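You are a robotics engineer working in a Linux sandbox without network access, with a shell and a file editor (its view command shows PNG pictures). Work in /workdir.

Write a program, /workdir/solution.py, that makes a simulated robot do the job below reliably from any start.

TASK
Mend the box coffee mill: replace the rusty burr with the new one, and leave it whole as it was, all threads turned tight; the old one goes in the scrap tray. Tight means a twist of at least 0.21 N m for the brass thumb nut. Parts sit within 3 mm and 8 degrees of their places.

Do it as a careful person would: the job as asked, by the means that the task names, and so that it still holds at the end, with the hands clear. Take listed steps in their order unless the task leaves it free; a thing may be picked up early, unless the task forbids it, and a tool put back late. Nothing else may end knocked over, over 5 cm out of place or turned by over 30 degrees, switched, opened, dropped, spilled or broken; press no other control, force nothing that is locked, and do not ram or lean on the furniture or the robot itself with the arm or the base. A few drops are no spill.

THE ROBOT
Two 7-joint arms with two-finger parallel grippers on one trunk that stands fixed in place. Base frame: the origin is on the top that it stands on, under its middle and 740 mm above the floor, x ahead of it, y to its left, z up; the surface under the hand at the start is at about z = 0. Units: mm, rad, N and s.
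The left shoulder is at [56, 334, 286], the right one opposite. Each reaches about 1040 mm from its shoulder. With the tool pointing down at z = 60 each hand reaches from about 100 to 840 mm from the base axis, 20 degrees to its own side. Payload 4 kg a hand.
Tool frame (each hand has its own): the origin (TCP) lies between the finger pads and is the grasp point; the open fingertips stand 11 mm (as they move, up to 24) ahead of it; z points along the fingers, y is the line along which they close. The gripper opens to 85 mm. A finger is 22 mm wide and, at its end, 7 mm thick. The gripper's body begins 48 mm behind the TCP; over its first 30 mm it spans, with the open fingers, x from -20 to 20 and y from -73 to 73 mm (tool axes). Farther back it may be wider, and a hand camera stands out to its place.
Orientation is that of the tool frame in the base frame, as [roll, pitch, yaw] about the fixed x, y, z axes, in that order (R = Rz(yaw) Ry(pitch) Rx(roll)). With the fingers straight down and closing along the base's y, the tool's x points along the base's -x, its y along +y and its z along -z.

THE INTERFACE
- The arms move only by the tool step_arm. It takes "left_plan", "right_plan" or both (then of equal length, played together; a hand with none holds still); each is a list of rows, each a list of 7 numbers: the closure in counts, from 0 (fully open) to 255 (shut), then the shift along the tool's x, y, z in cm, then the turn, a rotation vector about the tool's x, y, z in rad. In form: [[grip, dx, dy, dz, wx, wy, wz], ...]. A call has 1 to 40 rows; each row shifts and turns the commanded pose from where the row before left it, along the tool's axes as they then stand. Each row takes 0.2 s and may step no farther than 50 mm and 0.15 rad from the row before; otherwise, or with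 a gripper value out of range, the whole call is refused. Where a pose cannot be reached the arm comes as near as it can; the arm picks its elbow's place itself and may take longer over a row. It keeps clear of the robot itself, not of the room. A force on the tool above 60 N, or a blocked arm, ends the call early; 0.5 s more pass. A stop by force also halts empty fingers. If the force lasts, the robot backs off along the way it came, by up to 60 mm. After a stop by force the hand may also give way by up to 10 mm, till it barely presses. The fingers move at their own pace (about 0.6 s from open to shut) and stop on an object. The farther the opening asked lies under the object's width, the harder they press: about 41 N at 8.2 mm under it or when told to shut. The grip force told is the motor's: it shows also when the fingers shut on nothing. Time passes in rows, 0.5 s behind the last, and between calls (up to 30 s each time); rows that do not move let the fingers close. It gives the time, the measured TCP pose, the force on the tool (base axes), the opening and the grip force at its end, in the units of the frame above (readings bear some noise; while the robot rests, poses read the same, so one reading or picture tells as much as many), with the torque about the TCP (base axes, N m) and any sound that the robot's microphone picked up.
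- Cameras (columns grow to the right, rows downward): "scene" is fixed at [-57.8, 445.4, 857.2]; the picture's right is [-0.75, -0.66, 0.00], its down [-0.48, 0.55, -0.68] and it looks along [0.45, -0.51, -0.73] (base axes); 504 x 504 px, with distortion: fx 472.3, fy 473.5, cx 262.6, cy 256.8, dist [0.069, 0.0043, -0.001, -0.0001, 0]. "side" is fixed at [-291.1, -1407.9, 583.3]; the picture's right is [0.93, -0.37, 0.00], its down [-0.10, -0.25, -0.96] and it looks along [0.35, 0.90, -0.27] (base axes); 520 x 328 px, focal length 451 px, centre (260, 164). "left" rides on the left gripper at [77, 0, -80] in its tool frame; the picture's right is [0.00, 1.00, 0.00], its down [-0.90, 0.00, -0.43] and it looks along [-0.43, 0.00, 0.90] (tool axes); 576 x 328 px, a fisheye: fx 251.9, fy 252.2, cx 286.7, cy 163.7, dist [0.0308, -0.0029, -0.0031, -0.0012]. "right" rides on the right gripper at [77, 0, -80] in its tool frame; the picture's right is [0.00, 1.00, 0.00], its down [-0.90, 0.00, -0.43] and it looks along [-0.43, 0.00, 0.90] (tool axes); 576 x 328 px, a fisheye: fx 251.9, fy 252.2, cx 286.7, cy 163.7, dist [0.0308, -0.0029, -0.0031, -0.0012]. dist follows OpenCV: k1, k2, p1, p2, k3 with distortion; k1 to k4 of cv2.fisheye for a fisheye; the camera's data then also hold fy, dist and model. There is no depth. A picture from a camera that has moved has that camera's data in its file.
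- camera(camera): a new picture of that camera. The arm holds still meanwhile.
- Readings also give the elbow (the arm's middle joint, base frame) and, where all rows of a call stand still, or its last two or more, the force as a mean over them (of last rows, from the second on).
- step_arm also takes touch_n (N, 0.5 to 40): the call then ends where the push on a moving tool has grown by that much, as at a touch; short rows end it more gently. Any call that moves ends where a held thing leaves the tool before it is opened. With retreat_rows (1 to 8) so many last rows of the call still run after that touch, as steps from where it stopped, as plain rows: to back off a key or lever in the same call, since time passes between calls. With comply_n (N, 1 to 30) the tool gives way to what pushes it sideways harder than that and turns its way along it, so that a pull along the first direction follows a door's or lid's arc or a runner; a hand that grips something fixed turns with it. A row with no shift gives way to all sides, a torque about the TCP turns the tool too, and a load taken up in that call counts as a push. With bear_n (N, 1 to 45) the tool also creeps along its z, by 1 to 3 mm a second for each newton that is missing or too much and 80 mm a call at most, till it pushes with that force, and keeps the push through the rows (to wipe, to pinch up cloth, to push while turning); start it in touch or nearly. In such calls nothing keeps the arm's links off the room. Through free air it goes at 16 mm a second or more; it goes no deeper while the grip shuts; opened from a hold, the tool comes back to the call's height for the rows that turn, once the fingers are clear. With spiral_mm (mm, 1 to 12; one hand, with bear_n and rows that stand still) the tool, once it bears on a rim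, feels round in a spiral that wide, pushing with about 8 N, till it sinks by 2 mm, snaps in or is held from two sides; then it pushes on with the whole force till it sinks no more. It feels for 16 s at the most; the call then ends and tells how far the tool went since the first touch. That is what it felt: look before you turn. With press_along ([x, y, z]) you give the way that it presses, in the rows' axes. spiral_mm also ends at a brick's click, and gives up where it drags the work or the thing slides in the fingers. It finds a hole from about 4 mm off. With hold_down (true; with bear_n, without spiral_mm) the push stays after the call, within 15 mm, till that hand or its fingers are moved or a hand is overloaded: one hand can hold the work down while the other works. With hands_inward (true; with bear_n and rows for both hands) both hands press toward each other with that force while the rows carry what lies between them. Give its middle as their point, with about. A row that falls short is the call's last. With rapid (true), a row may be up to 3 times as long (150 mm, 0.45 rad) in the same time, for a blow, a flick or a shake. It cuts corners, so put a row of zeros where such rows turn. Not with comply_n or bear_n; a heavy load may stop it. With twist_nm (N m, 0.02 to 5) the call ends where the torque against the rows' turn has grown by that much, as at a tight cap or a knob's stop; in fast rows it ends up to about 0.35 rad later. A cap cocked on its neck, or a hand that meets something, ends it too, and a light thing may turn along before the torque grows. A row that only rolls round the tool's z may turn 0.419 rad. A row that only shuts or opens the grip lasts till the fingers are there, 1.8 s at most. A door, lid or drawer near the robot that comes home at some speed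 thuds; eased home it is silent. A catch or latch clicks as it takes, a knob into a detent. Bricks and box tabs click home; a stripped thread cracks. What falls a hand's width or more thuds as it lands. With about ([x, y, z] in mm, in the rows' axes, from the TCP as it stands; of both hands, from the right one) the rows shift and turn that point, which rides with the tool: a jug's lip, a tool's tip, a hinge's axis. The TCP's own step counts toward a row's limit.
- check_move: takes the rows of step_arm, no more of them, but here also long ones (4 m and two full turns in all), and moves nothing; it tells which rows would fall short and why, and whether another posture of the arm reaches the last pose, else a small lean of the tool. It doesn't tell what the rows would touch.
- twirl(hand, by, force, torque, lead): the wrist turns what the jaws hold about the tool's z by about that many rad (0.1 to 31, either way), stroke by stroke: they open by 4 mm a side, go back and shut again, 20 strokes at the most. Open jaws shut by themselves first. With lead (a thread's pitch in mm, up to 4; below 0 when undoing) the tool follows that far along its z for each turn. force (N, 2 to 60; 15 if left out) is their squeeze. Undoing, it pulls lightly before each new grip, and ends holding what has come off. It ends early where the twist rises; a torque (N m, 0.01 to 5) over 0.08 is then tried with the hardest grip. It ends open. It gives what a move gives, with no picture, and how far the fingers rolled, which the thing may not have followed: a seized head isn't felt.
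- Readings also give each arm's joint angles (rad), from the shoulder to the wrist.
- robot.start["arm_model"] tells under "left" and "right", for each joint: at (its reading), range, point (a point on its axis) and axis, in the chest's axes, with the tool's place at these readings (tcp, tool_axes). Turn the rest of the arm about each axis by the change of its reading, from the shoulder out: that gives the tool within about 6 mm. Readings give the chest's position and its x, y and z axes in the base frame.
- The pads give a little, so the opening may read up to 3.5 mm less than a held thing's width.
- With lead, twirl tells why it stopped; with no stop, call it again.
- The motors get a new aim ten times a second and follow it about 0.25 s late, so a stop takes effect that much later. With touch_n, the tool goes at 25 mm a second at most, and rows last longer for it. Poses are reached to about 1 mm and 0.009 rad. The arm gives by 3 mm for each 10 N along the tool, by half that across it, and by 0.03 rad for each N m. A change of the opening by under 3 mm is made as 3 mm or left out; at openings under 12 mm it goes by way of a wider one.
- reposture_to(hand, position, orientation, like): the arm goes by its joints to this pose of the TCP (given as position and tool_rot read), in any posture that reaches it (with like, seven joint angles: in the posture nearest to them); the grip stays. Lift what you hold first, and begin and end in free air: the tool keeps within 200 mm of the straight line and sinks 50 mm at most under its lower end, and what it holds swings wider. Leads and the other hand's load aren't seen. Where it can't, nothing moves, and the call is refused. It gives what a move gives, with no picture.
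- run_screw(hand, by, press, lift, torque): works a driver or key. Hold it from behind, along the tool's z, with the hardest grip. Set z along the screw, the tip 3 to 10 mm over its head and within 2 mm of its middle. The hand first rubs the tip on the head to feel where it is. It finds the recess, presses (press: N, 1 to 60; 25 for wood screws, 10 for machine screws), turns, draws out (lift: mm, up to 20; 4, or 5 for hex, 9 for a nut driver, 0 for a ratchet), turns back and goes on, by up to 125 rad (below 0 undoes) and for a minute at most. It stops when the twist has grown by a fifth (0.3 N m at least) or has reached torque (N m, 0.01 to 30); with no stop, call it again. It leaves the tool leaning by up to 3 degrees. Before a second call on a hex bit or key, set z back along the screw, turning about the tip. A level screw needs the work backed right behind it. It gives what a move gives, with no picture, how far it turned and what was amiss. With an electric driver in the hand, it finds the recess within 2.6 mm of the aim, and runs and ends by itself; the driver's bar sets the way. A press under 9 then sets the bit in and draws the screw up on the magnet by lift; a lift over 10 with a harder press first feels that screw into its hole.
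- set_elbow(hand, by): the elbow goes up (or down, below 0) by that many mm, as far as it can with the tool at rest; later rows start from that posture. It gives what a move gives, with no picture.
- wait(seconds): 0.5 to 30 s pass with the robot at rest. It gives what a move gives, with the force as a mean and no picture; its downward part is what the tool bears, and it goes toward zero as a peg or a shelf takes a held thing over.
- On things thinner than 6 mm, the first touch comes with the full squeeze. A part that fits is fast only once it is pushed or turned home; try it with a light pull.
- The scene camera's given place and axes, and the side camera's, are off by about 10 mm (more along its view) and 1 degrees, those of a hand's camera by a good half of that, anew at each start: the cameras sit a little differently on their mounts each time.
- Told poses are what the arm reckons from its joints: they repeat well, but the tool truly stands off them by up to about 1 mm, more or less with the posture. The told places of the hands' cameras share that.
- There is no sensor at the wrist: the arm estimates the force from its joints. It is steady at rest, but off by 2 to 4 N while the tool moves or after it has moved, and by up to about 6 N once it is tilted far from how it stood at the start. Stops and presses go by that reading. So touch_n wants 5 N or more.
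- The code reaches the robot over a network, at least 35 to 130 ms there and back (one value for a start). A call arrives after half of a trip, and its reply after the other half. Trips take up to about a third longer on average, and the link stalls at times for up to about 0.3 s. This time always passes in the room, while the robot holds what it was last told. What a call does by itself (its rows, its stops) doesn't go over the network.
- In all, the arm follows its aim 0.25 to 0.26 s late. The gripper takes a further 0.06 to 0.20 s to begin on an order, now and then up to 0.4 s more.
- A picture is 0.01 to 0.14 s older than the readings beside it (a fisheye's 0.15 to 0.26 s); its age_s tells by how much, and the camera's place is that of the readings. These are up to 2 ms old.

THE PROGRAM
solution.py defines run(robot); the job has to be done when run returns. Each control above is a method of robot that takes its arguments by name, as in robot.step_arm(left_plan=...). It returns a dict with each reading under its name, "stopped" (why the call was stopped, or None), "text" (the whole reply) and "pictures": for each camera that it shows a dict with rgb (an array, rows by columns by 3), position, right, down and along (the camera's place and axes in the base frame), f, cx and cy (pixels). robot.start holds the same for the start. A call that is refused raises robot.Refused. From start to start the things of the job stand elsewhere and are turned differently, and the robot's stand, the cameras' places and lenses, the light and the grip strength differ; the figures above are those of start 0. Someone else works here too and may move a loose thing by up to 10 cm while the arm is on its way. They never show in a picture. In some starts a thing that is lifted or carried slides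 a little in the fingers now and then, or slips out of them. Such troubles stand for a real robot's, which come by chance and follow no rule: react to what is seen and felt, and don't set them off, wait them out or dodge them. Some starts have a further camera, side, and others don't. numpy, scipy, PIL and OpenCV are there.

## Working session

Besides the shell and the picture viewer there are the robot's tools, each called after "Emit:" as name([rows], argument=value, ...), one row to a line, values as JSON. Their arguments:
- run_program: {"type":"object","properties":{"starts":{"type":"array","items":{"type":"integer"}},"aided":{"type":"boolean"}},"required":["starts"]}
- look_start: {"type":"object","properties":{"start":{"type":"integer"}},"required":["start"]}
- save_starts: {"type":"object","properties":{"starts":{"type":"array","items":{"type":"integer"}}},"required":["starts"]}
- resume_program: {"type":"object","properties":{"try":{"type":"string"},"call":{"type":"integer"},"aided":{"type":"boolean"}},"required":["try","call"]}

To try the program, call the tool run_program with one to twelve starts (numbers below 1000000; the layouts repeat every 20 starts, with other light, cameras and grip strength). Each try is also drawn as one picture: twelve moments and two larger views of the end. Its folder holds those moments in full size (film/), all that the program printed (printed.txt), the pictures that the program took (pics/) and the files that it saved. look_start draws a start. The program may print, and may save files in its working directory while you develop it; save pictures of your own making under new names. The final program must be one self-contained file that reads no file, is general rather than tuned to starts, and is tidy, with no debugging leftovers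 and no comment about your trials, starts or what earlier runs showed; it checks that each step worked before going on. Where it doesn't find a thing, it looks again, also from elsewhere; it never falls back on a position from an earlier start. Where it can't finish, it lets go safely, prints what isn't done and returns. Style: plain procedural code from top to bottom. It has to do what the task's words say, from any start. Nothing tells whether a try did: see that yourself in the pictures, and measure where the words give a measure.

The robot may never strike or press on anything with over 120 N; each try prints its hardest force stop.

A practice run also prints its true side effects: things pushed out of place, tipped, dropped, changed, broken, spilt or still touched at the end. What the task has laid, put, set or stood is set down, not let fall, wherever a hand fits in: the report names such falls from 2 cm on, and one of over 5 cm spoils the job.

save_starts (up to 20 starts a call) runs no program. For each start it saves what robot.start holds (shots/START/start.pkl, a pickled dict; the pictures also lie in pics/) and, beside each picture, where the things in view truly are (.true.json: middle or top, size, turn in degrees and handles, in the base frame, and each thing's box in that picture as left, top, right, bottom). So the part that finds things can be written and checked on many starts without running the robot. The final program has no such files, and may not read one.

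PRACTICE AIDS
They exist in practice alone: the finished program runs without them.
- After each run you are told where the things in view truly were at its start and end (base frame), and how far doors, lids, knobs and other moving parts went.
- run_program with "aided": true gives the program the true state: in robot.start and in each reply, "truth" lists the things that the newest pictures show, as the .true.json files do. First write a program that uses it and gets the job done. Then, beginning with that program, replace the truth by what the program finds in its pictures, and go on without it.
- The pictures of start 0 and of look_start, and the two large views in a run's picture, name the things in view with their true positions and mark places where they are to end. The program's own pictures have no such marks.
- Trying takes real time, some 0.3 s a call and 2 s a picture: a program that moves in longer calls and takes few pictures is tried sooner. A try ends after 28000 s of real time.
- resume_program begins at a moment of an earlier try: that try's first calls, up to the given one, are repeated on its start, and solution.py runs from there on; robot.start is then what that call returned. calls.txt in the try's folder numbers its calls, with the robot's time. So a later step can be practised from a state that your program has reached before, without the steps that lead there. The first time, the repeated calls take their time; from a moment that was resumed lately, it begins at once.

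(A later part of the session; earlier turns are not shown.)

```bash
cd /workdir && cat src/p4b_lost.py && sed -n 1,260p src/p5_job.py
```

```text
# ---------------------------------------------------------------- finding a part that has fallen or been moved

GAZE = np.array([-0.43, 0, 0.9])  # the hand camera's line of sight, in the tool frame
CELL = 3.0
TUMBLING = np.diag([3.0, 3, 3, 10, 10, 10])


def postures(name):
    """The orientations in which a part is looked for."""
    if name == 'crank':
        leans = [turn('x', 90), turn('x', -90)] + [turn('y', pitch) for pitch in (-10, 0, 10, 20)]
        return [turn('z', yaw) @ lean for lean in leans for yaw in range(0, 360, 10)]
    return [turn('z', yaw) @ turn('x', tilt) for tilt in np.arange(0, 91 if name == 'sleeve' else 181, 22.5)
            for yaw in np.linspace(0, 360, int(15 * np.sin(np.radians(tilt))) + 1, endpoint=False)]


def resting_places(name, point, radius, others):
    """For each posture, the places of the part's foot near the point at which it lies on something or on the shaft."""
    outline = all_edges(SHAPES[name], spacing=6)[0]
    outline = outline[np.hypot(outline[:, 0], outline[:, 1]) > 6]
    middle = MIDDLES[name]
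    pad, side, top = int(np.linalg.norm(outline - middle, axis=1).max() / CELL) + 2, int(radius / CELL), 60
    grid = np.mgrid[-side - pad:side + pad + 1, -side - pad:side + pad + 1, -pad:top + pad]
    cells = at_height(point, 0) + CELL * np.moveaxis(grid, 0, -1)
    solid = cells[..., 2] < np.where(on_board(cells, 0), BOARD_TOP, 0) - 1
    for shape, pose in others:
        solid |= distance(shape, pose, cells) < -0.8
    shaft = [at_height(S['at']['mill'][0], z) for z in np.arange(S['seats'][name], SHAFT_TOP, CELL)]
    for axes in postures(name):
        blocked = np.zeros((2 * side + 1, 2 * side + 1, top), bool)
        for x, y, z in np.unique(((outline - middle) @ axes.T / CELL).round().astype(int), axis=0) + pad:
            blocked |= solid[x:x + 2 * side + 1, y:y + 2 * side + 1, z:z + top]
        feet = cells[pad:-pad, pad:-pad, pad + 1:-pad][blocked[..., :-1] & ~blocked[..., 1:]] - axes @ middle
        if len(feet):
            yield axes, feet
        if axes[2, 2] > 0.9 and apart(point, shaft[0]) < radius:
            yield axes, np.array(shaft)


def without_known_edges(view):
    """The view with those edges blanked that the known things explain."""
    fresh = np.ones_like(view['clear'])
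    for name, pose in S['at'].items():
        points = visible_edges(SHAPES[name], pose, eye_of(view), things(name))[0]
        for pixel in project(view, placed(pose, points)).round().astype(int):
            cv2.circle(fresh, pixel.tolist(), 2, 0, -1)
    return {**view, 'clear': view['clear'] * fresh}


def weigh(views, shape, pose, others):
    """The evidence for a pose in the views, which grows with the edges that it explains, its likeness, and the pose."""
    alike = in_view = 0.0
    for view in views:
        points, directions = visible_edges(shape, pose, eye_of(view), others)
        counts = agreement(view, placed(pose, points), directions @ pose[1].T)
        alike, in_view = alike + counts[0], in_view + counts[1]
    return alike - 0.3 * in_view, alike / (in_view + 10), pose


def fit_anyhow(views, name, point, radius):
    """The evidence, likeness and pose of the best fit of a part that lies in any way near the point."""
    shape, tries = SHAPES[name], []
    others = [entry for entry in things(name) if apart(entry[1][0], point) < radius + 160]
    blanked = [without_known_edges(view) for view in views]
    for axes, feet in resting_places(name, point, radius, others):
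        pose = np.median(feet, axis=0), axes
        scores = sum(match(view, pose, visible_edges(shape, pose, eye_of(view), (), 5), (feet - pose[0])[:, None], 'coarse')
                     for view in blanked)
        second = np.where(np.linalg.norm(feet - feet[scores.argmax()], axis=1) > 8, scores, -1).argmax()
        tries += [(scores[best], 0, (feet[best], axes)) for best in {scores.argmax(), second}]
    for count, reaches in ((60, (4, 2.5)), (8, (3, 2, 1.5))):
        tries = [weigh(blanked, shape, refine(views, shape, pose, TUMBLING, others, reaches), others)
                 for _, _, pose in sorted(tries, key=lambda entry: -entry[0])[:count]]
    tries = [entry for entry in tries if any(may_be(view, name, entry[2]) for view in views)]
    if not tries:
        return 0, 0, None
    foot, axes = max(tries, key=lambda entry: entry[0])[2]
    flipped = foot + 2 * MIDDLES[name][2] * axes[:, 2], axes @ turn('x', 180)  # only its bore tells the nut's ends apart
    return max((weigh(blanked, shape, pose, others) for pose in ((foot, axes), flipped)), key=lambda entry: entry[0])


def viewpoints(point, bearing):
    """Stations from which the camera sees a point from this side: slanting ones, if the sight is free, then steep."""
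    for aside, height, margin in ((140, 165, 18), (70, 200, 5), (80, max(200, 290 - point[2]), -np.inf)):
        eye = point + aside * turn('z', bearing)[:, 0] + height * UP
        if room(line(point, eye, 5)[7:, :3]) > margin:
            for lean, yaw in product((0, 25, 45), hand_yaws(eye, bearing - 180, 30)):
                if (point - eye) @ tool_axes(yaw, lean) @ GAZE > 0.93 * np.linalg.norm(point - eye):
                    yield tool_at(eye, yaw, lean, CAMERA)


def look_round(point):
    """Near pictures of a place from three sides, or from those that the arm can reach."""
    views, S['opening'] = [], 85
    for bearing in (170, 50, -70):
        for station in viewpoints(point, bearing):
            if reachable(*station) and reachable(station[0] + 60 * UP, *station[1:]) and hand_room(station, 85, least=15) > 15:
                try:
                    travel(*station)
                    views.append(look())
                except Stuck:
                    pass
                break
    return views


def changes(view, before):
    """The places at or beyond the board's edges that look otherwise than in an earlier picture from the same place."""
    ground = unproject(view, view['pixels'], BOARD_TOP)
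    then, near = sample(before['colours'], project(before, ground)), np.ones((3, 3), np.uint8)
    change = np.maximum(view['colours'] - cv2.dilate(then, near), cv2.erode(then, near) - view['colours']).max(axis=2)
    beside = ~on_board(ground, 20) & on_board(ground, -250) & (100 < ground[..., 0]) & (ground[..., 0] < S['far_edge'] + 50)
    return [point for point, area in patches(view, (change > 0.14) & beside & (before['clear'] > 0), 15) if area < 5000]


def suspects(last):
    """The places where a lost part may lie: what is strange or new in the pictures, and the things that could hold it."""
    def nearest(points):
        return sorted(points, key=lambda point: apart(point, last))

    holders = [S['at'][name][0] + rise * UP for name, rise in (('mill', 95), ('hopper', 15), ('tray', 15)) if name in S['at']]
    yield from nearest(strangers(look_down_on(last, 420)))[:3]
    yield from [point for point in nearest(holders) if apart(point, last) < 70]
    for view, before in zip(overviews(), S['overviews']):
        yield from nearest(strangers(view) + changes(view, before))[:4]
    yield from nearest(holders + [at_height(last, 20)])


def hunt(name):
    """Find a part that isn't where it was thought to be: at its seat on the shaft, or lying anywhere in any way."""
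    last, axes = S['at'].pop(name, (S['middle'], np.eye(3)))
    if name in S['stack']:
        S['stack'].remove(name)
    if apart(last, S['at']['mill'][0]) < 100 and last[2] > 50:
        S['opening'] = 85
        travel(at_height(S['at']['mill'][0], 215), -90, 0)
        view = look()
        if check_mill(view) and check_on_shaft(view, name, axes):
            S['stack'].append(name)
            return
    tried, best = [], (0.4, None)
    sure = 0.56 if name in ('nut', 'sleeve') else 0.44  # small round parts match other things more easily
    for point in suspects(last):
        if all(apart(point, other) > 25 for other in tried):
            tried.append(point)
            views = look_round(point)
            evidence, score, pose = fit_anyhow(views, name, point, 55) if views else (0, 0, None)
            best = max(best, (score, pose), key=lambda entry: entry[0])
            if score > sure or (score > SEEN and evidence > 80):
                best = score, pose
                break
    if best[1] is None:
        raise Stuck(f'the {name} is not to be seen')
    S['at'][name] = best[1]
    reach = (placed(best[1], OUTLINES[name]) @ [1, 0, -0.3]).max() - 10  # it shows that the leaflet stands no nearer
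    S['far_edge'] = max(S['far_edge'], min(reach, S['board_edge'] + 15))


# ---------------------------------------------------------------- taking and putting parts

CLEAR = 50.0  # a lift that clears whatever lies on the board
OVER_BOARD = BOARD_TOP + CLEAR
OVER_SHAFT = SHAFT_TOP + 16


def foot_offset(name):
    """Where a part's foot is in the tool frame when it is held as meant."""
    part = PARTS[name]
    return tool_axes(0, part['lean']).T @ [-part['back'], 0, -part['up']]


def wide(width):
    return min(width + 16, 85)


def easy_yaw(name):
    """The yaw at which the wrist has most room to take a part."""
    return -60 if PARTS[name]['lean'] else -90


def take_hold(name):
    (position, axes), pose = tool_pose(), S['at'].pop(name)
    S.update(held=name, held_width=S['read']['right_width'], grasp=(axes.T @ (pose[0] - position), axes.T @ pose[1]))
    if name in S['stack']:
        S['stack'].remove(name)


def seize(name, width, doubt=3):
    """Shut the fingers on a part. Tells whether they stopped at its width; if not, they open again."""
    opening = S['opening']
    if abs(set_opening(width - doubt - 6) - width) > doubt:
        set_opening(opening)
        return False
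    take_hold(name)
    return True


def let_go():
    S['at'][S['held']], S['held'] = held_pose(), None
    set_opening(min(S['held_width'] + 9, 85))


def check_grasp(view):
    """Measure how the held part sits in the fingers. Tells whether it is upright and where it was gripped."""
    shape, (position, axes), before = SHAPES[S['held']], tool_pose(), held_pose()
    sideways = axes[:, 1]
    freedom = np.array([[*0.7 * sideways, 0, 0, 0], [*1.5 * np.cross(sideways, UP), 0, 0, 0], [0, 0, 0, 0, 0, 3],
                        [0, 0, 1.5, 0, 0, 0], [0, 0, 0, *2 * sideways]])
    fits = [refine([view], shape, (before[0] - drop * UP, before[1]), freedom[:count], reaches=(5, 4, 3, 2, 1.5))
            for drop, count in ((0, 4), (0, 5), (4, 5), (8, 5))]
    doubts = np.array([0, 0.07, 0.09, 0.11]) * (1.8 if S['held'] == 'new burr' else 1)  # its bright teeth mislead
    scores = [likeness(view, shape, fit) - doubt for fit, doubt in zip(fits, doubts)]
    if max(scores) < 0.3:
        return False
    pose = fits[np.argmax(scores)]
    S['grasp'] = axes.T @ (pose[0] - position), axes.T @ pose[1]
    return tilt_of(pose) < 6 and apart(pose[0], before[0]) < 6


def carry(point, yaw, lean):
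    travel(*tool_at(point, yaw, lean, S['grasp'][0]))


def lower(point, force):
    """Bring the held part's foot down to a point till it touches. Gives how far above the point it stopped."""
    for _ in range(3):
        before = held_pose()[0][2]
        straight(tool_at(point - 7 * UP, S['yaw'], S['lean'], S['grasp'][0])[0], 5, touch_n=force)
        height = held_pose()[0][2]
        if height < point[2] + 2 or height > before - 1:
            break
    return height - point[2]


def free_spot(wanted, lean, avoid):
    """A place on the board and a yaw of the hand with room for the held part, as near as may be."""
    name, near, opening = S['held'], held_pose()[0], wide(round(S['held_width']))
    if name in ('nut', 'sleeve') and apart(near, S['at']['mill'][0]) < 70:
        near = near + [160, 0, 0]  # should they fall, these roll off the table, except toward the leaflet
    points = np.array([[x, y, BOARD_TOP] for x in np.arange(120, 700, 15) for y in np.arange(-400, 380, 15)])
    points = points[on_board(points, 30 + PARTS[name]['width'] / 2)]
    points = sorted(points, key=lambda point: apart(point, near) + 0.3 * point[1])
    wanting_room = [pose[0] for other, pose in S['at'].items() if other in ('new burr', 'ring', *S['astray'])]
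    for margin in (29, 18, 6):
        for point in points:
            if room(point[None] + 10 * UP) < min(margin + 10, 29) or any(apart(point, other) < 50 for other in avoid):
                continue
            for yaw in hand_yaws(point, wanted, 30)[:12 if lean > 50 or margin < 29 else 2]:
                axes = tool_axes(yaw, lean)
                part = placed(S['grasp'], OUTLINES[name]) @ axes.T
                position = at_height(point - axes @ S['grasp'][0], BOARD_TOP - part[:, 2].min())
                stations = [(position, yaw, lean)] + ([(position, yaw, 0)] if lean > 50 else [])
                if (all(reachable(position + rise * UP, *station[1:]) for station in stations for rise in (0, 170))
                        and on_board(position + part, 25).all()
                        and all(np.linalg.norm(position + part - foot, axis=1).min() > 2.7 * margin for foot in wanting_room)
                        and all(hand_room(station, opening, least=margin / 2) > margin / 2 for station in stations)
                        and room_above(position + part) > margin
                        and room_to_take(name, held_pose((position, axes)), 8) > 3):
                    return position, yaw
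    raise Stuck(f'there is no room to put the {name} down')


def touch_down(wanted, lean):
    """Bring the held part down on a free spot of the board, with the tool at about this yaw and this lean."""
    avoid = list(S['shunned'])
    for _ in range(5):
        position, yaw = free_spot(wanted, lean, avoid)
        avoid.append(held_pose((position, tool_axes(yaw, lean)))[0])
        try:
            travel(position + CLEAR * UP, yaw, lean)
        except Stuck:
            continue
        if lower(avoid[-1], 6) < 10:
            return
        straight(position + CLEAR * UP, 15)
    raise Stuck(f"something is in the way wherever the {S['held']} is put down")


def put_down(wanted, lean):
    touch_down(wanted, lean)
    let_go()
    straight(S['aim'][0] + CLEAR * UP, 30)


def usual_yaw(name, pose, barred=()):
    """The yaw at which to take an upright part; the crank is taken along its arm."""
    part, (foot, axes) = PARTS[name], pose
    if name == 'crank':
        spin = heading(S['at']['mill'][1][:, 0]) + S['headings'][name] - heading(axes[:, 0])
        yaws = sorted(hand_yaws(foot, heading(axes[:, 0]), 180), key=lambda yaw: abs(wrap(yaw + spin + 110)))
    else:
        yaws = hand_yaws(foot, easy_yaw(name))
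    yaws = [yaw for yaw in yaws if all(abs(yaw - other) > 15 for other in barred)] or yaws
    return best_yaw(foot, yaws, part['lean'], foot_offset(name), wide(part['width']), name)


def room_to_take(name, pose, spare=0):
    """The hand's room for the usual grip on a part that stands at this place, if that is in reach with some to spare."""
    part, foot = PARTS[name], at_height(pose[0], floor_under(pose[0]))
    try:
        station = tool_at(foot, usual_yaw(name, (foot, pose[1])), part['lean'], foot_offset(name))
    except Stuck:
        return -np.inf
    if not reachable(station[0] + 60 * UP, *station[1:], slack=-spare):
        return -np.inf
    return hand_room(station, wide(part['width']), name)


def stands_free(name):
    """Whether a loose part stands upright on the floor, in reach and with room for the usual grip."""
    pose = S['at'][name]
    return tilt_of(pose) < 14 and pose[0][2] < floor_under(pose[0]) + 4.5 and room_to_take(name, pose) > 2


def approach(name, barred):
    """Hover over a part, ready to take it, and look. Tells whether it stands just below the hand."""
    part, (foot, axes) = PARTS[name], S['at'][name]
    if name not in S['stack'] and not stands_free(name):
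        recover(name)
        return False
    height = max(OVER_SHAFT - 10, foot[2] + 30) if name in S['stack'] else OVER_BOARD
    S['opening'] = wide(part['width'])
    travel(*tool_at(at_height(foot, height), usual_yaw(name, (foot, axes), barred), part['lean'], foot_offset(name)))
    view = look()
    if name in S['stack'] and not check_mill(view):
        return False
    if not (check_on_shaft(view, name, axes) if name in S['stack'] else recognise(view, name, (foot, axes), 25)):
        recover(name)
        return False
    swing = wrap(heading(S['at'][name][1][:, 0]) - heading(axes[:, 0])) if name == 'crank' else 0
    return apart(S['at'][name][0], foot) < 8 and abs(swing) < 10


def descend(position):
    """Lower the open hand gently. Tells whether it got there."""
    for _ in range(3):
        if straight(position, 5, touch_n=10) or tool_pose()[0][2] < position[2] + 2:
            break
    return tool_pose()[0][2] < position[2] + 3


def pick_up(name):
    """Take a part from the shaft or the board and lift it clear."""
    part, barred = PARTS[name], []
    for _ in range(12):
        if name == 'nut' and name in S['stack']:
            unscrew_nut()
            return
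        if not approach(name, barred):
            continue
        (foot, axes), hover, on_shaft = S['at'][name], S['aim'][0], name in S['stack']
        yaw = S['yaw'] + (wrap(heading(axes[:, 0]) - S['yaw'], 180) if name == 'crank' else 0)
        position = tool_at(foot, yaw, part['lean'], foot_offset(name))[0]
        move((at_height(position, hover[2]), yaw, part['lean'], 20))
        if descend(position) and seize(name, part['width']):
            if on_shaft:
                draw_off()
            else:
                straight(at_height(S['aim'][0], hover[2]), 12)
            return
        straight(at_height(S['aim'][0], hover[2]), 20)
        barred.append(yaw)
        if len(barred) % 2 == 0:
            recover(name)
    raise Stuck(f'the {name} could not be taken')


def draw_off():
    """Slide the held part up the shaft, stopping if it binds, so that the mill isn't dragged along."""
    for _ in range(5):
        if straight(S['aim'][0] + (OVER_SHAFT - held_pose(S['aim'])[0][2]) * UP, 5, touch_n=12):
            return
    raise Stuck(f"the {S['held']} binds on the shaft")


def check_set_down(name):
    if not recognise(look(), name, S['at'][name], 15):
        recover(name)


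def set_aside(name, wanted=None):
    put_down(S['yaw'] if wanted is None else wanted, PARTS[name]['lean'])
    check_set_down(name)
    return name not in S['stack']


def is_scrapped(name):
    middle = placed(S['at'][name], MIDDLES[name])
    return name == 'old burr' and in_tray(middle, 8) and middle[2] < TRAY_FLOOR + 19


def scrap(name):
    """Set the held part down in the middle of the tray."""
    lean = PARTS[name]['lean']
    for _ in range(4):
        middle = at_height(S['at']['tray'][0], TRAY_FLOOR)
        yaw = best_yaw(middle, hand_yaws(middle, easy_yaw(name)), lean, S['grasp'][0], PARTS[name]['width'] + 9)
        carry(at_height(middle, OVER_BOARD), yaw, lean)
        score, pose = search(look(), SHAPES['tray'], S['at']['tray'], 15, (0,), in_hand())
        if score < 0.3:
            seek(spot_tray, 'tray')
            continue
        S['at']['tray'] = at_height(pose[0], BOARD_TOP), pose[1]
        if apart(pose[0], middle) < 6 and lower(middle, 6) < 10:
            let_go()
            straight(S['aim'][0] + CLEAR * UP, 30)
            check_set_down(name)
            return is_scrapped(name)
    raise Stuck(f'the {name} could not be set down in the tray')


def line_up(name, yaw):
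    """Bring the held part up to the shaft and look at both. Tells whether the part sits well in the fingers."""
    lean = PARTS[name]['lean']
    aside = -60 * tool_axes(yaw, 0)[:, 0] if lean else 0  # from straight above, the part would hide the mill
    for _ in range(4):
```

```bash
cd /workdir && sed -n 260,660p src/p5_job.py; cat src/tail.py src/slips.py
```

```text
    for _ in range(4):
        carry(at_height(S['at']['mill'][0] + aside, OVER_SHAFT), yaw, lean)
        view = look()
        if not check_grasp(view):
            return False
        if check_mill(view):
            return True
    raise Stuck('the mill does not stay in its place')


def spin_needed(name):
    """How far the hand has to turn to give the crank or the hopper the heading that it had on the mill."""
    if name not in S['headings']:
        return 0.0
    return wrap(heading(S['at']['mill'][1][:, 0]) + S['headings'][name] - heading(held_pose()[1][:, 0]))


def slide_on(name):
    """Lower the held part over the shaft onto its seat, let go and check how it sits."""
    lean, seat = PARTS[name]['lean'], at_height(S['at']['mill'][0], PARTS[name]['seat'])
    if name in S['headings']:
        wanted = wrap(S['yaw'] + spin_needed(name) + 110) - 110
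        yaws = hand_yaws(seat, wanted, 120 if name == 'hopper' else 360)
    else:
        yaws = hand_yaws(seat, easy_yaw(name))
    if not yaws:
        set_aside(name, 10)
        return False
    if not check_grasp(look()) or not line_up(name, best_yaw(seat, yaws, lean, S['grasp'][0], wide(PARTS[name]['width']))):
        set_aside(name)
        return False
    seat = at_height(S['at']['mill'][0], PARTS[name]['seat'])
    yaw = S['yaw'] + np.clip(wrap(spin_needed(name), 120), -15, 15)
    move(*[(*tool_at(at_height(seat, z), yaw, lean, S['grasp'][0]), 12) for z in (OVER_SHAFT, SHAFT_TOP + 8)])
    for force in (8, 10, 14):
        short = lower(seat, force)
        if short < 5:
            break
        if short + seat[2] > SHAFT_TOP - 8:
            send([STILL] * 2, bear_n=8, spiral_mm=5, press_along=list(map(float, S['aim'][1].T @ -UP)))
            seat = at_height(held_pose()[0], seat[2])
    else:
        draw_off()
        set_aside(name)
        return False
    if name == 'ring':  # it has play round the burr
        straight(S['aim'][0] + at_height(seat - held_pose()[0], 0), 5, touch_n=10)
    let_go()
    S['stack'].append(name)
    straight(S['aim'][0] + (OVER_SHAFT + 2 - seat[2]) * UP, 30)
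    view = look()
    return check_mill(view) and check_on_shaft(view, name, S['at'][name][1]) and apart(S['at'][name][0], S['at']['mill'][0]) < 2.2


def bring(name, put):
    """Take a part and put it somewhere, again if it slips out or doesn't end up right."""
    for attempt in range(8):
        try:
            if S['held'] != name:
                pick_up(name)
            if put(name):
                return
            if attempt % 2 and not S['held']:
                recover(name)
        except Slipped:
            print(f'The {name} slipped out of the fingers.')
            recover(name)
            if is_scrapped(name) or (put is set_aside and name not in S['stack']):
                return
    raise Stuck(f'the {name} could not be brought to its place')


# ---------------------------------------------------------------- righting a part that has fallen

def on_shaft(name):
    """Whether the shaft passes through a part's bore."""
    bore = placed(S['at'][name], 7 * UP)
    return apart(bore, S['at']['mill'][0]) < 9 and tilt_of(S['at'][name]) < 35 and 60 < bore[2] < SHAFT_TOP + 5


def holds(name):
    """Ways to hold a part: the point between the pads, in its own frame, the width there, and whether it is by the ends."""
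    if name == 'crank':
        return [(np.array([0, 0, 8]), 22, False), (np.array([63.7, 0, 22]), 20, False)][:1 if on_shaft(name) else 2]
    if name == 'hopper':
        return [(np.array([0, 0, 31]), 79, False)]
    return [(MIDDLES[name], PARTS[name]['width'] - 1, False), (MIDDLES[name], round(2 * MIDDLES[name][2]), True)]


def righting_lean(name, grasp, width):
    """The lean at which to set down a part so held, and what speaks against it: the tilt left and the hand in the way."""
    leans = np.arange(-30, 71, 5)
    ups = np.stack([np.sin(np.radians(leans)), 0 * leans, -np.cos(np.radians(leans))])
    upright = grasp[1][:, 2] @ ups
    tilts = np.degrees(np.arccos(np.clip(abs(upright) if name == 'sleeve' else upright, -1, 1)))
    drops = (placed(grasp, OUTLINES[name]) @ ups).min(axis=0) - (hand_points(width) @ ups).min(axis=0)
    faults = tilts + 0.05 * abs(leans) + 8 * np.maximum(drops - 2, 0)
    return int(leans[faults.argmin()]), faults.min()


def rescue_grips(name):
    """The grips on a part however it lies, as (fault, (position, yaw, lean), width), the best first."""
    (foot, axes), grips = S['at'][name], []
    for point, width, by_ends in holds(name):
        point = foot + axes @ point
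        for yaw in hand_yaws(point, -90):
            slant = np.degrees(np.arcsin(min(abs(tool_axes(yaw, 0)[:, 1] @ axes[:, 2]), 1)))
            slant = 90 - slant if by_ends else slant
            for lean, aside, depth in product(range(-30, 61, 15), (0, -5, 5, -9, 9), (11, 7, 4)) if slant < 21 else ():
                station, tool = tool_at(point, yaw, lean, [aside, 0, fingertip(width) - depth]), tool_axes(yaw, lean)
                if (hand_points(width) @ tool[2]).min() + station[0][2] > floor_under(point) + 1.5:
                    fault = righting_lean(name, (tool.T @ (foot - station[0]), tool.T @ axes), width)[1] + slant
                    fault += 0.2 * aside ** 2 + 0.4 * (11 - depth) ** 2 + 0.1 * abs(lean) + 0.02 * abs(yaw + 90)
                    grips.append((fault, station, width))
    return sorted(grips, key=lambda grip: grip[0])


def choose_grip(name, least, barred):
    """The station, width and opening of the best grip that is in reach, has that much room and hasn't failed before."""
    best, pose = (np.inf, None), S['at'][name]
    if not on_shaft(name) and room_above(placed(pose, OUTLINES[name]) + 10 * UP, name) < -2.5:
        return None
    for fault, station, width in rescue_grips(name):
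        position, yaw, lean = station
        fault += 40 * sum(np.linalg.norm(position - at) < 8 and abs(yaw - y) + abs(lean - l) < 20 for at, y, l in barred)
        if fault < best[0] and reachable(*station) and reachable(position + 60 * UP, yaw, lean):
            for opening in (min(width + 7, 85), min(width + 14, 85)):
                gap = hand_room(station, opening, name, least=least)
                if gap < least:
                    break
                if distance(SHAPES[name], pose, placed((position, tool_axes(yaw, lean)), hand_points(opening))).min() > 0:
                    best = min(best, (fault + 8 * max(4 - gap, 0) + 8 * (opening < width + 8), (station, width, opening)),
                               key=lambda entry: entry[0])
    return best[1]


def stand_up(name, width):
    """Set the held part down upright. If that takes a new hold on the way, the open fingers keep it from rolling off."""
    lean = righting_lean(name, S['grasp'], width)[0]
    touch_down(S['yaw'], lean)
    middle, half_way = placed(held_pose(), MIDDLES[name]), lean > 50 and 60 < tilt_of(held_pose()) < 120
    let_go()
    if half_way and name != 'crank':
        offset = [0, 0, fingertip(width) - 7]
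        move(*[(*tool_at(middle + rise * UP, S['yaw'], lean, offset), 5) for rise, lean in ((4, 50), (4, 20), (0, -10))])
        if seize(name, width, 6):
            straight(S['aim'][0] + CLEAR * UP, 12)
            put_down(S['yaw'], righting_lean(name, S['grasp'], width)[0])
            return
    straight(S['aim'][0] + CLEAR * UP, 15)


def rescue(name, least, barred):
    """Take a part however it lies and stand it on a free spot. Tells whether there was a grip to try."""
    pose, threaded, grip = S['at'][name], on_shaft(name), choose_grip(name, least, barred)
    if grip is None:
        return False
    (position, yaw, lean), width, S['opening'] = grip
    barred.append(grip[0])
    travel(position + CLEAR * UP, yaw, lean)
    if descend(position) and seize(name, width, 6):
        if threaded:
            bore, upright = placed(pose, 7 * UP), righting_lean(name, S['grasp'], width)[0]
            offset = tool_axes(yaw, lean).T @ (bore - position)
            move((*tool_at(at_height(S['at']['mill'][0], bore[2]), yaw, upright, offset), 5), touch_n=12)
        lifted = S['aim'][0] + (OVER_SHAFT + 5 - pose[0][2] if threaded else CLEAR) * UP
        if any(straight(lifted, 5, touch_n=10) for _ in range(3)):
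            stand_up(name, width)
        else:
            straight(position, 5, touch_n=6)
            let_go()
    return True


def in_the_way(name):
    """The part without which the hand would get at a stray one: the top one on the mill, or a loose one nearby."""
    known, foot = S['at'], S['at'][name][0]
    groups = [S['stack'][1:]] + [[other] for other in PARTS if other in known and other not in S['stack'] + S['astray']]
    for group in groups:
        if group and 30 * (group[0] not in S['stack']) <= apart(known[group[0]][0], foot) < 160:
            S['at'] = {other: pose for other, pose in known.items() if other not in group}
            grip, S['at'] = choose_grip(name, 1.0, []), known
            if grip:
                return group[-1]
    return None


def free_stray(name, barred):
    """Do the next thing that helps to stand a stray part on a free spot: take it, or clear the way to it."""
    foot = S['at'][name][0]
    S['shunned'].append(foot)
    if rescue(name, 1.0, barred):
        return
    other = in_the_way(name)
    if other:
        inside = other == 'hopper' and apart(foot, S['at'][other][0]) < 35
        S['shunned'].append(S['at'][other][0])
        bring(other, set_aside)
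        S['at'][name] = S['at'][other if inside else name]
        return
    for _ in range(3):
        if rescue(name, 1.0, barred) or rescue(name, -0.8, barred):
            return
        S['far_edge'] = min(S['far_edge'] + 6, S['board_edge'] + 15)  # the hand feels its way along the leaflet
    raise Stuck(f'the hand cannot get at the {name}')


def recover(name):
    """Find a part that has gone astray and stand it up on the board, moving and putting back what is in the way."""
    stack, barred = [part for part in S['stack'] if part != name], []
    S['astray'].append(name)
    for _ in range(12):
        position = S['aim'][0]
        straight(at_height(position, max(position[2], 215 if apart(position, S['at']['mill'][0]) < 120 else 90)), 20)
        hunt(name)
        if name in S['stack'] or is_scrapped(name) or stands_free(name):
            break
        try:
            free_stray(name, barred)
        except Slipped:
            print(f'The {name} slipped out of the fingers.')
    else:
        raise Stuck(f'the {name} could not be stood up')
    S['shunned'], S['far_edge'] = [], S['board_edge']
    S['astray'].remove(name)
    if 'new burr' in stack:
        for part in stack[len(S['stack']):]:
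            bring(part, slide_on)


# ---------------------------------------------------------------- the thumb nut

PITCH = 1.2
STROKE = 5.6  # rad
TIGHT = 0.21  # N m


def at_nut(height, yaw):
    return tool_at(at_height(S['at']['mill'][0], height), yaw, 0, foot_offset('nut'))


def grip_nut():
    if abs(set_opening(PARTS['nut']['width'] - 9) - PARTS['nut']['width']) > 3:
        raise Stuck('the nut is not between the fingers')


def new_grip(height, yaw):
    """Ease off, open, roll back to the start of a stroke and grip the nut again at this height."""
    move((*at_nut(height, S['yaw']), 10), touch_n=30)
    set_opening(PARTS['nut']['width'] + 10)
    roll(np.radians(S['yaw'] - yaw))
    trim_aim()
    move((*at_nut(height, yaw), 10))
    grip_nut()


def bear(depth):
    """Aim deeper by so many mm, or higher below 0. Gives how far the hand rose."""
    before = tool_pose()[0][2]
    send([[0, 0, depth / 10, 0, 0, 0]])
    return tool_pose()[0][2] - before


def unscrew_nut():
    """Turn the nut off stroke by stroke under a light pull, and end holding it."""
    S['first_yaw'] = heading(S['at']['mill'][0] - SHOULDER) - 30 - np.degrees(STROKE)
    S['opening'], height = wide(PARTS['nut']['width']), S['seats']['nut']
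    for _ in range(4):
        travel(*at_nut(OVER_SHAFT + 4, S['first_yaw']))
        if check_mill(look()):
            break
    move((*at_nut(height, S['first_yaw']), 5), touch_n=10)
    grip_nut()
    for stroke in range(14):
        before, tight = tool_pose()[0][2], height == PARTS['nut']['seat']
        bear(3.5 if tight else -3.5)  # bearing down keeps the mill from turning along
        roll(-STROKE)
        height += PITCH * STROKE / (2 * np.pi)
        loose = not tight and (tool_pose()[0][2] > before + 2.2 or S['read']['right_contact_force'][2] > -3.5)
        if loose and tool_pose()[0][2] + bear(-3) > before + 3.8:
            if 'strokes' not in S:
                S['strokes'], S['seats']['nut'] = stroke, height
            S['at']['nut'] = tool_pose()[0] - PARTS['nut']['up'] * UP, np.eye(3)
            take_hold('nut')
            return
        new_grip(height, S['first_yaw'])
    raise Stuck('the nut does not come off')


def start_nut(name):
    """Set the held nut on the shaft and turn it by a stroke. Tells whether its thread has taken."""
    last_yaw = S['first_yaw'] + np.degrees(STROKE)
    if not check_grasp(look()) or not line_up(name, -90):
        set_aside(name)
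        return False
    roll(np.radians(S['yaw'] - last_yaw))
    middle = S['at']['mill'][0]
    move((*tool_at(at_height(middle, SHAFT_TOP + 5), last_yaw, 0, S['grasp'][0]), 10))
    if lower(at_height(middle, S['seats'][name]), 6) > 3:
        send([STILL] * 2, bear_n=8, spiral_mm=4)
    bear(2.2)
    roll(STROKE, twist_nm=0.7)
    if bear(S['aim'][0][2] - tool_pose()[0][2] - 3.5) > 1.5:
        draw_off()
        roll(np.radians(S['yaw'] + 90))
        return False
    S['at'][name], S['held'] = held_pose(), None
    S['stack'].append(name)
    return True


def is_tight(twists, stroke_done):
    """Whether the twist stands well over what was read while the nut ran free, or stays over it as the pads slip."""
    over = np.array(twists) - np.median(twists[:16])
    return min(over[-2:]) > 2 * TIGHT or (stroke_done and np.mean(over[-8:]) > 0.8 * TIGHT and max(over[-16:]) > 1.4 * TIGHT)


def tighten_nut():
    """Run the nut down as many strokes as it surely took, then go on in small steps till it is tight."""
    last_yaw, twists = S['first_yaw'] + np.degrees(STROKE), []
    for stroke in range(1, S['strokes'] + 4):
        new_grip(max(S['seats']['nut'] - stroke * PITCH * STROKE / (2 * np.pi), PARTS['nut']['seat']), last_yaw)
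        twists.append(S['read']['right_torque'][2])
        if stroke < S['strokes'] and roll(STROKE, twist_nm=0.5):
            continue
        bear(4)  # bearing down keeps the mill from turning along
        while S['yaw'] > S['first_yaw'] + 5 and not is_tight(twists, False):
            roll(0.2 if max(twists[-3:]) < np.median(twists) + 0.15 else 0.1)
            twists.append(S['read']['right_torque'][2])
        if is_tight(twists, True):
            S['seats']['nut'] = PARTS['nut']['seat']
            set_opening(wide(PARTS['nut']['width']))
            straight(at_height(S['aim'][0], 225), 20)
            return
    raise Stuck('the nut does not get tight')


# ---------------------------------------------------------------- the job

def final_check():
    """Look the mill and the tray over, and name what is not as it should be."""
    travel(at_height(S['at']['mill'][0], 225), -90, 0)
    view = look()
    check_mill(view)
    amiss = [name for name in ('nut', 'crank', 'hopper') if not check_on_shaft(view, name, S['at'][name][1])]
    view = look_down_on(S['at']['tray'][0], 260, -90)
    if not spot_tray(view):
        seek(spot_tray, 'tray')
        view = look_down_on(S['at']['tray'][0], 260, -90)
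    if not recognise(view, 'old burr', S['at']['tray'], 35):
        hunt('old burr')
    if not is_scrapped('old burr'):
        amiss.append('old burr')
    if amiss:
        raise Stuck('not seen in place at the end: ' + ', '.join(amiss))


def withdraw():
    """Put down whatever is still held, if need be on the first thing under it, open the hand and lift it clear."""
    try:
        if S['held']:
            try:
                put_down(S['yaw'], S['lean'])
            except Stuck:
                straight(at_height(S['middle'], max(S['aim'][0][2], 230)), 20, touch_n=10)
                straight(at_height(S['aim'][0], 0), 5, touch_n=6)
    except Slipped:
        print('A part slipped out of the fingers as it was being put down.')
    S['held'] = None
    set_opening(wide(S['read']['right_width']))
    straight(at_height(S['aim'][0], max(S['aim'][0][2], 260)), 25)


def run(robot):
    S.update(robot=robot, read=robot.start, mount=np.zeros(6), at={}, held=None, opening=85, fixes=0, headings={},
             astray=[], shunned=[], seats={name: part['seat'] for name, part in PARTS.items()},
             stack=['old burr', 'ring', 'hopper', 'sleeve', 'crank', 'nut'], middle=np.array([310.0, -20, 0]), far_edge=440)
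    S['aim'] = tool_pose()
    S.update(yaw=wrap(heading(S['aim'][1][:, 1]) - 90), lean=0.0)
    step = 'finding the things'
    try:
        park_left_arm()
        untwist()
        survey()
        step = 'taking the mill apart'
        while len(S['stack']) > 1:
            bring(S['stack'][-1], set_aside)
        step = 'scrapping the old burr'
        bring('old burr', scrap)
        step = 'putting the mill together with the new burr'
        for name in ('new burr', 'ring', 'hopper', 'sleeve', 'crank'):
            bring(name, slide_on)
        step = 'tightening the nut'
        bring('nut', start_nut)
        tighten_nut()
        step = 'the last look'
        final_check()
        print('The mill is mended and the old burr lies in the scrap tray.')
    except (Stuck, Slipped, robot.Refused) as trouble:
        print(f'Not done, from {step} on: {trouble}')
    withdraw()


# ================= DEBUG TAIL =================
import pickle, time, traceback, functools
np.set_printoptions(precision=1, suppress=True, linewidth=200)
TRUE={'mill':'box mill body','tray':'scrap tray','old burr':'rusty burr','new burr':'new burr','ring':'grinding ring','hopper':'brass hopper','sleeve':'spacer sleeve','crank':'crank handle','nut':'brass thumb nut'}
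LOG=[]; TEXT=[]; T={}; STACK=[]; T0=time.time()
def note(*a, loud=False):
    line='[%.0f|%d] '%(S['read']['clock'],len(LOG)-1)+' '.join(str(np.round(x,2)) if isinstance(x,(float,np.floating)) else str(x) for x in a); TEXT.append(line)
    if loud: print(line[:170])
def true_foot(n):
    t=T.get(TRUE[n])
    if t is None: return None
    c=np.array(t['centre'],float); c[2]-=t['size'][2]/2
    if n=='crank': c-=14*turn('z',t['yaw'])[:,0]
    return c
def err(n,pose):
    t=T.get(TRUE[n])
    if t is None or pose is None: return '' if pose is None else '%s tilt %.0f h %.0f'%(pose[0],tilt_of(pose),heading(pose[1][:,0]))
    return 'err %s tilt %.0f/%.0f h %.0f/%.0f'%(pose[0]-true_foot(n),tilt_of(pose),t['tilt'],heading(pose[1][:,0]),t['yaw'])
def look():
    r=S['robot'].camera(camera='right'); pic=r['pictures']['right']
    now={t['name']:t for t in r.get('truth') or []}; T.update(now)
    LOG.append(dict(tag='/'.join(STACK[-2:]),cam='right',pic=pic,pose=tool_pose(),width=S['read']['right_width'],truth=now,clock=S['read']['clock'],
        state=pickle.loads(pickle.dumps({k:v for k,v in S.items() if k not in('robot','read','overviews')}))))
    return make_view(pic,tool_pose(),S['read']['right_width'])
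def traced(name,after=None,loud=False):
    f=globals()[name]
    @functools.wraps(f)
    def g(*a,**k):
        label=name+' '+' '.join(x for x in a if isinstance(x,str)); STACK.append(label) if after is None else None
        if after is None: note('>',label,loud=loud)
        try: r=f(*a,**k)
        finally:
            if after is None: STACK.pop()
        if after:
            x=after(r,*a)
            if len(x): note(label,*x,loud=name=='is_tight')
        elif r is not None: note('<',label,len(r) if isinstance(r,list) else r)
        return r
    globals()[name]=g
for n in ('survey','unscrew_nut','approach','pick_up','set_aside','scrap','slide_on','line_up','start_nut','tighten_nut','final_check'): traced(n)
for n in ('recover','rescue','seek'): traced(n,loud=True)
for n in ('hunt','untwist','look_round','touch_down','stand_up'): traced(n)
traced('recognise',lambda r,v,n,*a:(r,likeness(v,SHAPES[n],S['at'][n],things(n)) if r else '',err(n,S['at'].get(n))))
traced('fit_anyhow',lambda r,v,n,p,*a:(p,r[0],r[1],placed(r[2],MIDDLES[n]) if r[2] else '','tilt %.0f h %.0f'%(tilt_of(r[2]),heading(r[2][1][:,2])) if r[2] else '','true',[T.get(TRUE[n],{}).get(k) for k in ('centre','tilt')]))
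traced('choose_grip',lambda r,n,l,b:(l,None if r is None else (r[0][0],int(r[0][1]),*r[0][2:],*r[1:])))
traced('changes',lambda r,v,b:(np.array(r)[:6,:2].round().tolist() if r else [],))
traced('in_the_way',lambda r,n:(r,))
traced('descend',lambda r,p:(r,tool_pose()[0]-p,S['read']['right_contact_force']))
traced('is_tight',lambda r,t,d:(r,np.round(np.array(t)*100).astype(int).tolist()) if d else ())
traced('check_mill',lambda r,v:(r,likeness(v,stack_shape(),S['at']['mill'],in_hand()),err('mill',S['at']['mill'])))
traced('check_on_shaft',lambda r,v,n,*a:(r,likeness(v,SHAPES[n],S['at'][n],things(n)) if n in S['at'] else '',err(n,S['at'].get(n))))
traced('check_grasp',lambda r,v:(r,likeness(v,SHAPES[S['held']],held_pose()),'off',tool_pose()[1]@(S['grasp'][0]-foot_offset(S['held'])),err(S['held'],held_pose())))
traced('calibrate',lambda r,v:(r,S['mount'][:3],np.degrees(S['mount'][3:])*10,err('mill',S['at']['mill'])))
traced('spot_tray',lambda r,v:(r,err('tray',S['at'].get('tray'))))
traced('strangers',lambda r,v:(np.array(r)[:6,:2].round().tolist() if r else [],))
traced('lower',lambda r,p,f:(r,S['read']['right_contact_force'],'xy',(held_pose()[0]-p)[:2]))
traced('seize',lambda r,n,*a:(r,S['read']['right_width'],S['read']['right_finger_force'],S['read']['right_contact_force'],'yaw',round(S['yaw'])))
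traced('bear',lambda r,d:(d,r,S['read']['right_contact_force']))
traced('roll',lambda r,a:(a,r,'z',tool_pose()[0][2]-31,S['read']['right_contact_force'],S['read']['right_torque'],S['read']['right_joint angles'][6]))
traced('free_spot',lambda r,*a:(r[0],r[1]))
traced('travel',lambda r,p,y,l:(p,round(y),round(l),'J',np.array(S['read']['right_joint angles'])))
_send=send
def send(rows,**k):
    try: return _send(rows,**k)
    finally:
        r=S['read']; notes=[l for l in r['text'].split('\n') if not l.startswith(('left','right_','chest','clock','right joints')) and 'changed by as much' not in l]
        if notes: note('NOTE',notes,r['right_position'],r['right_width'],r['right_contact_force'],loud='torque grew' not in str(notes) and sum('NOTE' in t for t in TEXT)<6)
_run=run
def run(robot):
    T.update({t['name']:t for t in robot.start.get('truth') or []})
    try: _run(robot)
    except Exception: traceback.print_exc(); TEXT.append(traceback.format_exc())
    finally:
        note('end real %.0f'%(time.time()-T0),loud=True)
        pickle.dump(LOG,open('log.pkl','wb')); open('trace.txt','w').write('\n'.join(TEXT)+'\n')

# ======== practice harness: let parts fall while they are carried, to exercise the recovery
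MENU=[('out','nut')]*4+[('in','nut')]*4+[('out','crank')]*2+[('in','crank')]*3+[('off','crank')]*3+[('out','old burr')]*2+[('in','new burr')]*2+[('off','old burr'),('out','sleeve'),('in','ring'),('in','hopper')]
COUNT=3; SEED=1
RNG={}
_send2=send
def send(rows,**k):
    n=S['held']
    if 'r' not in RNG:
        rng=RNG['r']=np.random.default_rng(int(abs(sum(S['robot'].start['left_position']))*10)+SEED)
        RNG['todo']=[MENU[i] for i in rng.choice(len(MENU),COUNT,replace=False)]; note('TODO',RNG['todo'],loud=True)
    rng=RNG['r']
    if n and 'mill' in S['at'] and 'recover' not in ' '.join(STACK):
        (p,a),rs=S['aim'],[]; z0=p[2]
        r0=apart(held_pose((p,a))[0],S['at']['mill'][0])
        for row in rows:
            p,a=p+a@row[:3]*10,a@Rotation.from_rotvec(row[3:]).as_matrix(); rs.append(apart(held_pose((p,a))[0],S['at']['mill'][0]))
        way=('off' if r0<10 and p[2]>z0+25 else None) if k else 'out' if r0<10 and rs[-1]>85 else 'in' if r0>85 and rs[-1]<65 else None
        if (way,n) in RNG['todo']:
            RNG['todo'].remove((way,n)); want=rng.uniform(5,130)
            i=int(rng.uniform(0.4,1)*(len(rows)-2)) if way=='off' else max(int(np.argmin(abs(np.array(rs)-want)))-1,0)
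            c=int(round((85.2-S['opening'])*3)); o=int(max(0,round((85.2-S['held_width']-25)*3)))
            plan=[[c if j<i else o,*map(float,row)] for j,row in enumerate(rows[:i+3])]
            S['read']=S['robot'].step_arm(right_plan=plan)
            S['aim'],S['fixes']=tool_pose(),0
            S['yaw']+=wrap(heading(S['aim'][1][:,1])-90-S['yaw']); S['lean']=np.degrees(np.arctan2(S['aim'][1][2,0],-S['aim'][1][2,2]))
            S['at'][n],S['held']=held_pose(),None; S['opening']=85
            S['robot'].wait(seconds=2)
            for t in S['robot'].camera(camera='scene').get('truth') or []:
                if t['name']==TRUE[n]: T[t['name']]=t; note('FELL',n,way,'r %.0f'%want,np.array(t['centre'])-at_height(S['at']['mill'][0],0),'tilt',t['tilt'],loud=True); raise Slipped()
            note('FELL',n,way,'r %.0f'%want,'unseen',loud=True)
            raise Slipped()
    return _send2(rows,**k)
_print=print
def print(*a):
    if any(w in str(a[0]) for w in ('slipped out','> re','is_tight','> seek','NOTE')): return
    _print(*a)
```

```bash
cd /workdir && ls runs | tail -14; for s in 9 13; do echo == $s; cat runs/026_start$s/printed.txt | cut -c1-200; done; ./tr 026_start9 "FELL nut" 70
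```

```text
025_start5
025_start8
026_start1
026_start11
026_start12
026_start13
026_start15
026_start16
026_start17
026_start18
026_start2
026_start6
026_start7
026_start9
== 9
[2|-1] TODO [('in', 'nut'), ('out', 'old burr'), ('out', 'nut')]
[166|8] FELL nut out r 28 [ 14.6  15.2 113. ] tilt 106
Not done, from taking the mill apart on: the hand cannot get at the nut
[470|40] end real 1195
== 13
[3|-1] TODO [('in', 'new burr'), ('off', 'old burr'), ('out', 'nut')]
[159|8] FELL nut out r 35 [ 17.3  12.2 113. ] tilt 99
Not done, from taking the mill apart on: the hand cannot get at the nut
[433|36] end real 1185
[166|8] FELL nut out r 28 [ 14.6 15.2 113. ] tilt 106
[166|8] > recover nut
[174|9] check_on_shaft nut False 
[177|10] strangers []
[191|13] fit_anyhow nut [266.1 180.5 103. ] 0 0 true [[280.0, 196.0, 113.0], 106]
[210|14] strangers []
[210|14] changes []
[214|15] strangers []
[214|15] changes []
[217|16] strangers []
[217|16] changes []
[222|16] > untwist 
[234|17] strangers []
[234|17] changes []
[251|20] fit_anyhow nut [306.9 192.4 20. ] 38.64 0.63 [280.3 197.3 112.6] tilt 102 h 50 true [[280.0, 196.0, 113.0], 106]
[251|20] choose_grip nut 1.0 None
[251|20] < rescue nut False
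[251|20] choose_grip nut 1.0 (([282.4, 199.8, 124.7]), -130, -15, 27, 41)
[251|20] in_the_way nut crank
[269|21] check_on_shaft crank True 0.68 err [-0.6 0.6 1. ] tilt 0/3 h -88/-88
[275|21] descend True [ 0.1 -0.4 -1. ] [-0.1, -1.5, -0.9]
[276|21] seize crank True 22.0 34.0 [-0.2, -1.5, -0.8] yaw -88
[279|21] > touch_down 
[286|21] lower -0.31 [-0.4, -2.5, 0.3] xy [ 0.3 -0.4]
[288|22] recognise crank True 0.8 err [0.6 0.5 0. ] tilt 0/0 h -118/-118
[294|23] check_on_shaft nut False 
[298|24] strangers []
[312|27] fit_anyhow nut [266.4 180.8 103. ] 71.98 0.71 [280.8 197.3 111.9] tilt 79 h -131 true [[280.0, 196.0, 113.0], 107]
[312|27] choose_grip nut 1.0 None
[312|27] < rescue nut False
[312|27] choose_grip nut 1.0 (([276.7, 192.5, 122.7]), -130, 30, 27, 41)
[312|27] in_the_way nut sleeve
[335|28] check_on_shaft sleeve True 0.73 err [0.5 1.8 0. ] tilt 0/0 h 1/-86
[340|28] descend True [-0.4 -0. 0. ] [-0.9, -1.0, -1.2]
[342|28] seize sleeve True 19.6 33.3 [-1.1, -1.7, -0.6] yaw -120
[346|28] > touch_down 
[352|28] lower -0.44 [0.2, -0.9, -0.4] xy [0.6 0.1]
[354|29] recognise sleeve True 0.92 err [0.6 0.9 0. ] tilt 0/0 h 1/-81
[358|30] check_on_shaft nut False 
[361|31] strangers []
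[375|34] fit_anyhow nut [266.4 180.9 103. ] 61.21 0.71 [279.9 197.2 111.7] tilt 70 h -125 true [[279.0, 197.0, 112.0], 112]
[375|34] choose_grip nut 1.0 None
[375|34] < rescue nut False
[375|34] choose_grip nut 1.0 (([274.6, 190.9, 126. ]), -130, 30, 27, 41)
[375|34] in_the_way nut hopper
[398|35] check_on_shaft hopper True 0.84 err [0.3 0.4 0. ] tilt 0/0 h -59/-89
[405|35] descend True [ 0.4 -0. 1. ] [-1.3, -0.1, -1.3]
[406|35] seize hopper True 79.9 36.6 [-1.4, -0.7, -1.1] yaw -90
[410|35] > touch_down 
[418|35] lower -0.26 [-0.3, -1.5, -2.5] xy [-0.5 -0.5]
[420|36] recognise hopper True 0.8 err [0.1 0.5 0. ] tilt 0/0 h -60/-89
[426|37] strangers []
[441|40] fit_anyhow nut [360.1 -10.5 23. ] 76.0 0.7 [374.5 5.6 27.5] tilt 70 h -126 true [[374.0, 5.0, 28.0], 114]
[441|40] choose_grip nut 1.0 None
[441|40] < rescue nut False
[441|40] choose_grip nut 1.0 None
[441|40] choose_grip nut 1.0 None
[441|40] in_the_way nut None
[441|40] choose_grip nut 1.0 None
[441|40] < rescue nut False
[441|40] choose_grip nut -0.8 None
[441|40] < rescue nut False
[441|40] choose_grip nut 1.0 None
[441|40] < rescue nut False
[441|40] choose_grip nut -0.8 None
[441|40] < rescue nut False
[441|40] choose_grip nut 1.0 None
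[441|40] < rescue nut False
[441|40] choose_grip nut -0.8 None
[441|40] < rescue nut False
```

```bash
cd /workdir && for s in 6 7; do echo == $s; cat runs/026_start$s/printed.txt | cut -c1-200; done; ./tr 026_start6 "FELL ring" 50; ./tr 026_start7 "FELL new" 40
```

```text
== 6
[3|-1] TODO [('out', 'sleeve'), ('in', 'ring'), ('out', 'crank')]
[185|10] FELL crank out r 45 [ 81.  -47.8  20. ] tilt 107
[382|20] FELL sleeve out r 78 [ 13.  -16.7 134. ] tilt 133
[641|49] FELL ring in r 40 [153.9  26.4  32. ] tilt 151
Not done, from putting the mill together with the new burr on: there is no room to put the ring down
[760|54] end real 1958
== 7
[4|-1] TODO [('in', 'crank'), ('in', 'new burr'), ('out', 'old burr')]
[277|18] FELL old burr out r 50 [-0.5 -0.9 78. ] tilt 0
[325|24] FELL new burr in r 112 [-26.7 -83.5  23. ] tilt 118
Not done, from putting the mill together with the new burr on: the hand cannot get at the new burr
[374|29] end real 981
[641|49] FELL ring in r 40 [153.9 26.4 32. ] tilt 151
[641|49] > recover ring
[648|50] check_on_shaft ring False 
[650|51] strangers [[421.0, 207.0]]
[664|54] fit_anyhow ring [420.8 207.2 25. ] 304.98 0.74 [420.4 206.7 32.2] tilt 152 h 158 true [[420.0, 207.0, 32.0], 151]
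[664|54] choose_grip ring 1.0 (([416.6, 208.9, 39.8]), -30, -30, 55, 69)
[691|54] descend True [-0.6 -0.4 -0.5] [-0.5, -1.6, -0.6]
[692|54] seize ring True 54.9 37.8 [-0.7, -1.5, -0.3] yaw -30
[695|54] > stand_up ring
[695|54] > touch_down 
[695|54] > touch_down 
[710|54] NOTE ['right hand out of reach, approached as far as the arm can: row 37 (row 37: joint 4 at its end (1 is at the shoulder); short by 3.0 mm and 0.07 rad)'] [375
[714|54] NOTE ['right hand out of reach, approached as far as the arm can: row 3 (row 3: joint 4 at its end (1 is at the shoulder); short by 2.0 mm and 0.07 rad)'] [378.4
[718|54] NOTE ['right hand out of reach, approached as far as the arm can: row 5 (row 5: joint 4 at its end (1 is at the shoulder); short by 4.0 mm and 0.07 rad)'] [373.3
[723|54] NOTE ['right hand out of reach, approached as far as the arm can: row 3 (row 3: joint 4 at its end (1 is at the shoulder); short by 2.0 mm and 0.052 rad)'] [377.
[723|54] > untwist 
[724|54] NOTE ['right hand out of reach, approached as far as the arm can: row 1 (row 1: joint 4 at its end (1 is at the shoulder); short by 12.0 mm and 0.017 rad)'] [375
[726|54] NOTE ['right hand out of reach, approached as far as the arm can: row 5 (row 5: joint 4 at its end (1 is at the shoulder); short by 6.0 mm and 0.122 rad)'] [372.
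[731|54] NOTE ['right hand out of reach, approached as far as the arm can: row 5 (row 5: joint 4 at its end (1 is at the shoulder); short by 6.0 mm and 0.052 rad)'] [353.
[736|54] NOTE ['right hand out of reach, approached as far as the arm can: row 6 (row 6: joint 4 at its end (1 is at the shoulder); short by 6.0 mm and 0.052 rad)'] [345.
[739|54] > untwist 
[740|54] NOTE ['right hand out of reach, approached as far as the arm can: row 1 (row 1: joint 4 at its end (1 is at the shoulder); short by 21.0 mm and 0.0 rad)'] [375.2
[743|54] NOTE ['right hand out of reach, approached as far as the arm can: row 7 (row 7: joint 4 at its end (1 is at the shoulder); short by 11.0 mm and 0.122 rad)'] [339
[753|54] lower -0.67 [-1.4, -1.5, -2.6] xy [-0.1 -0.1]
[760|54] end real 1958
[325|24] FELL new burr in r 112 [-26.7 -83.5 23. ] tilt 118
[325|24] > recover new burr
[331|25] check_on_shaft new burr False 
[335|26] strangers [[241.0, -3.0]]
[349|29] fit_anyhow new burr [240.5 -3.2 25. ] 46.95 0.47 [239.9 -3. 23. ] tilt 116 h -136 true [[240.0, -4.0, 23.0], 118]
[349|29] choose_grip new burr 1.0 None
[349|29] < rescue new burr False
[349|29] choose_grip new burr 1.0 None
[349|29] choose_grip new burr 1.0 None
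[349|29] choose_grip new burr 1.0 None
[349|29] in_the_way new burr None
[349|29] choose_grip new burr 1.0 None
[349|29] < rescue new burr False
[349|29] choose_grip new burr -0.8 None
[349|29] < rescue new burr False
[349|29] choose_grip new burr 1.0 None
[349|29] < rescue new burr False
[349|29] choose_grip new burr -0.8 None
[349|29] < rescue new burr False
[349|29] choose_grip new burr 1.0 None
[349|29] < rescue new burr False
[349|29] choose_grip new burr -0.8 None
[349|29] < rescue new burr False
[374|29] end real 981
```

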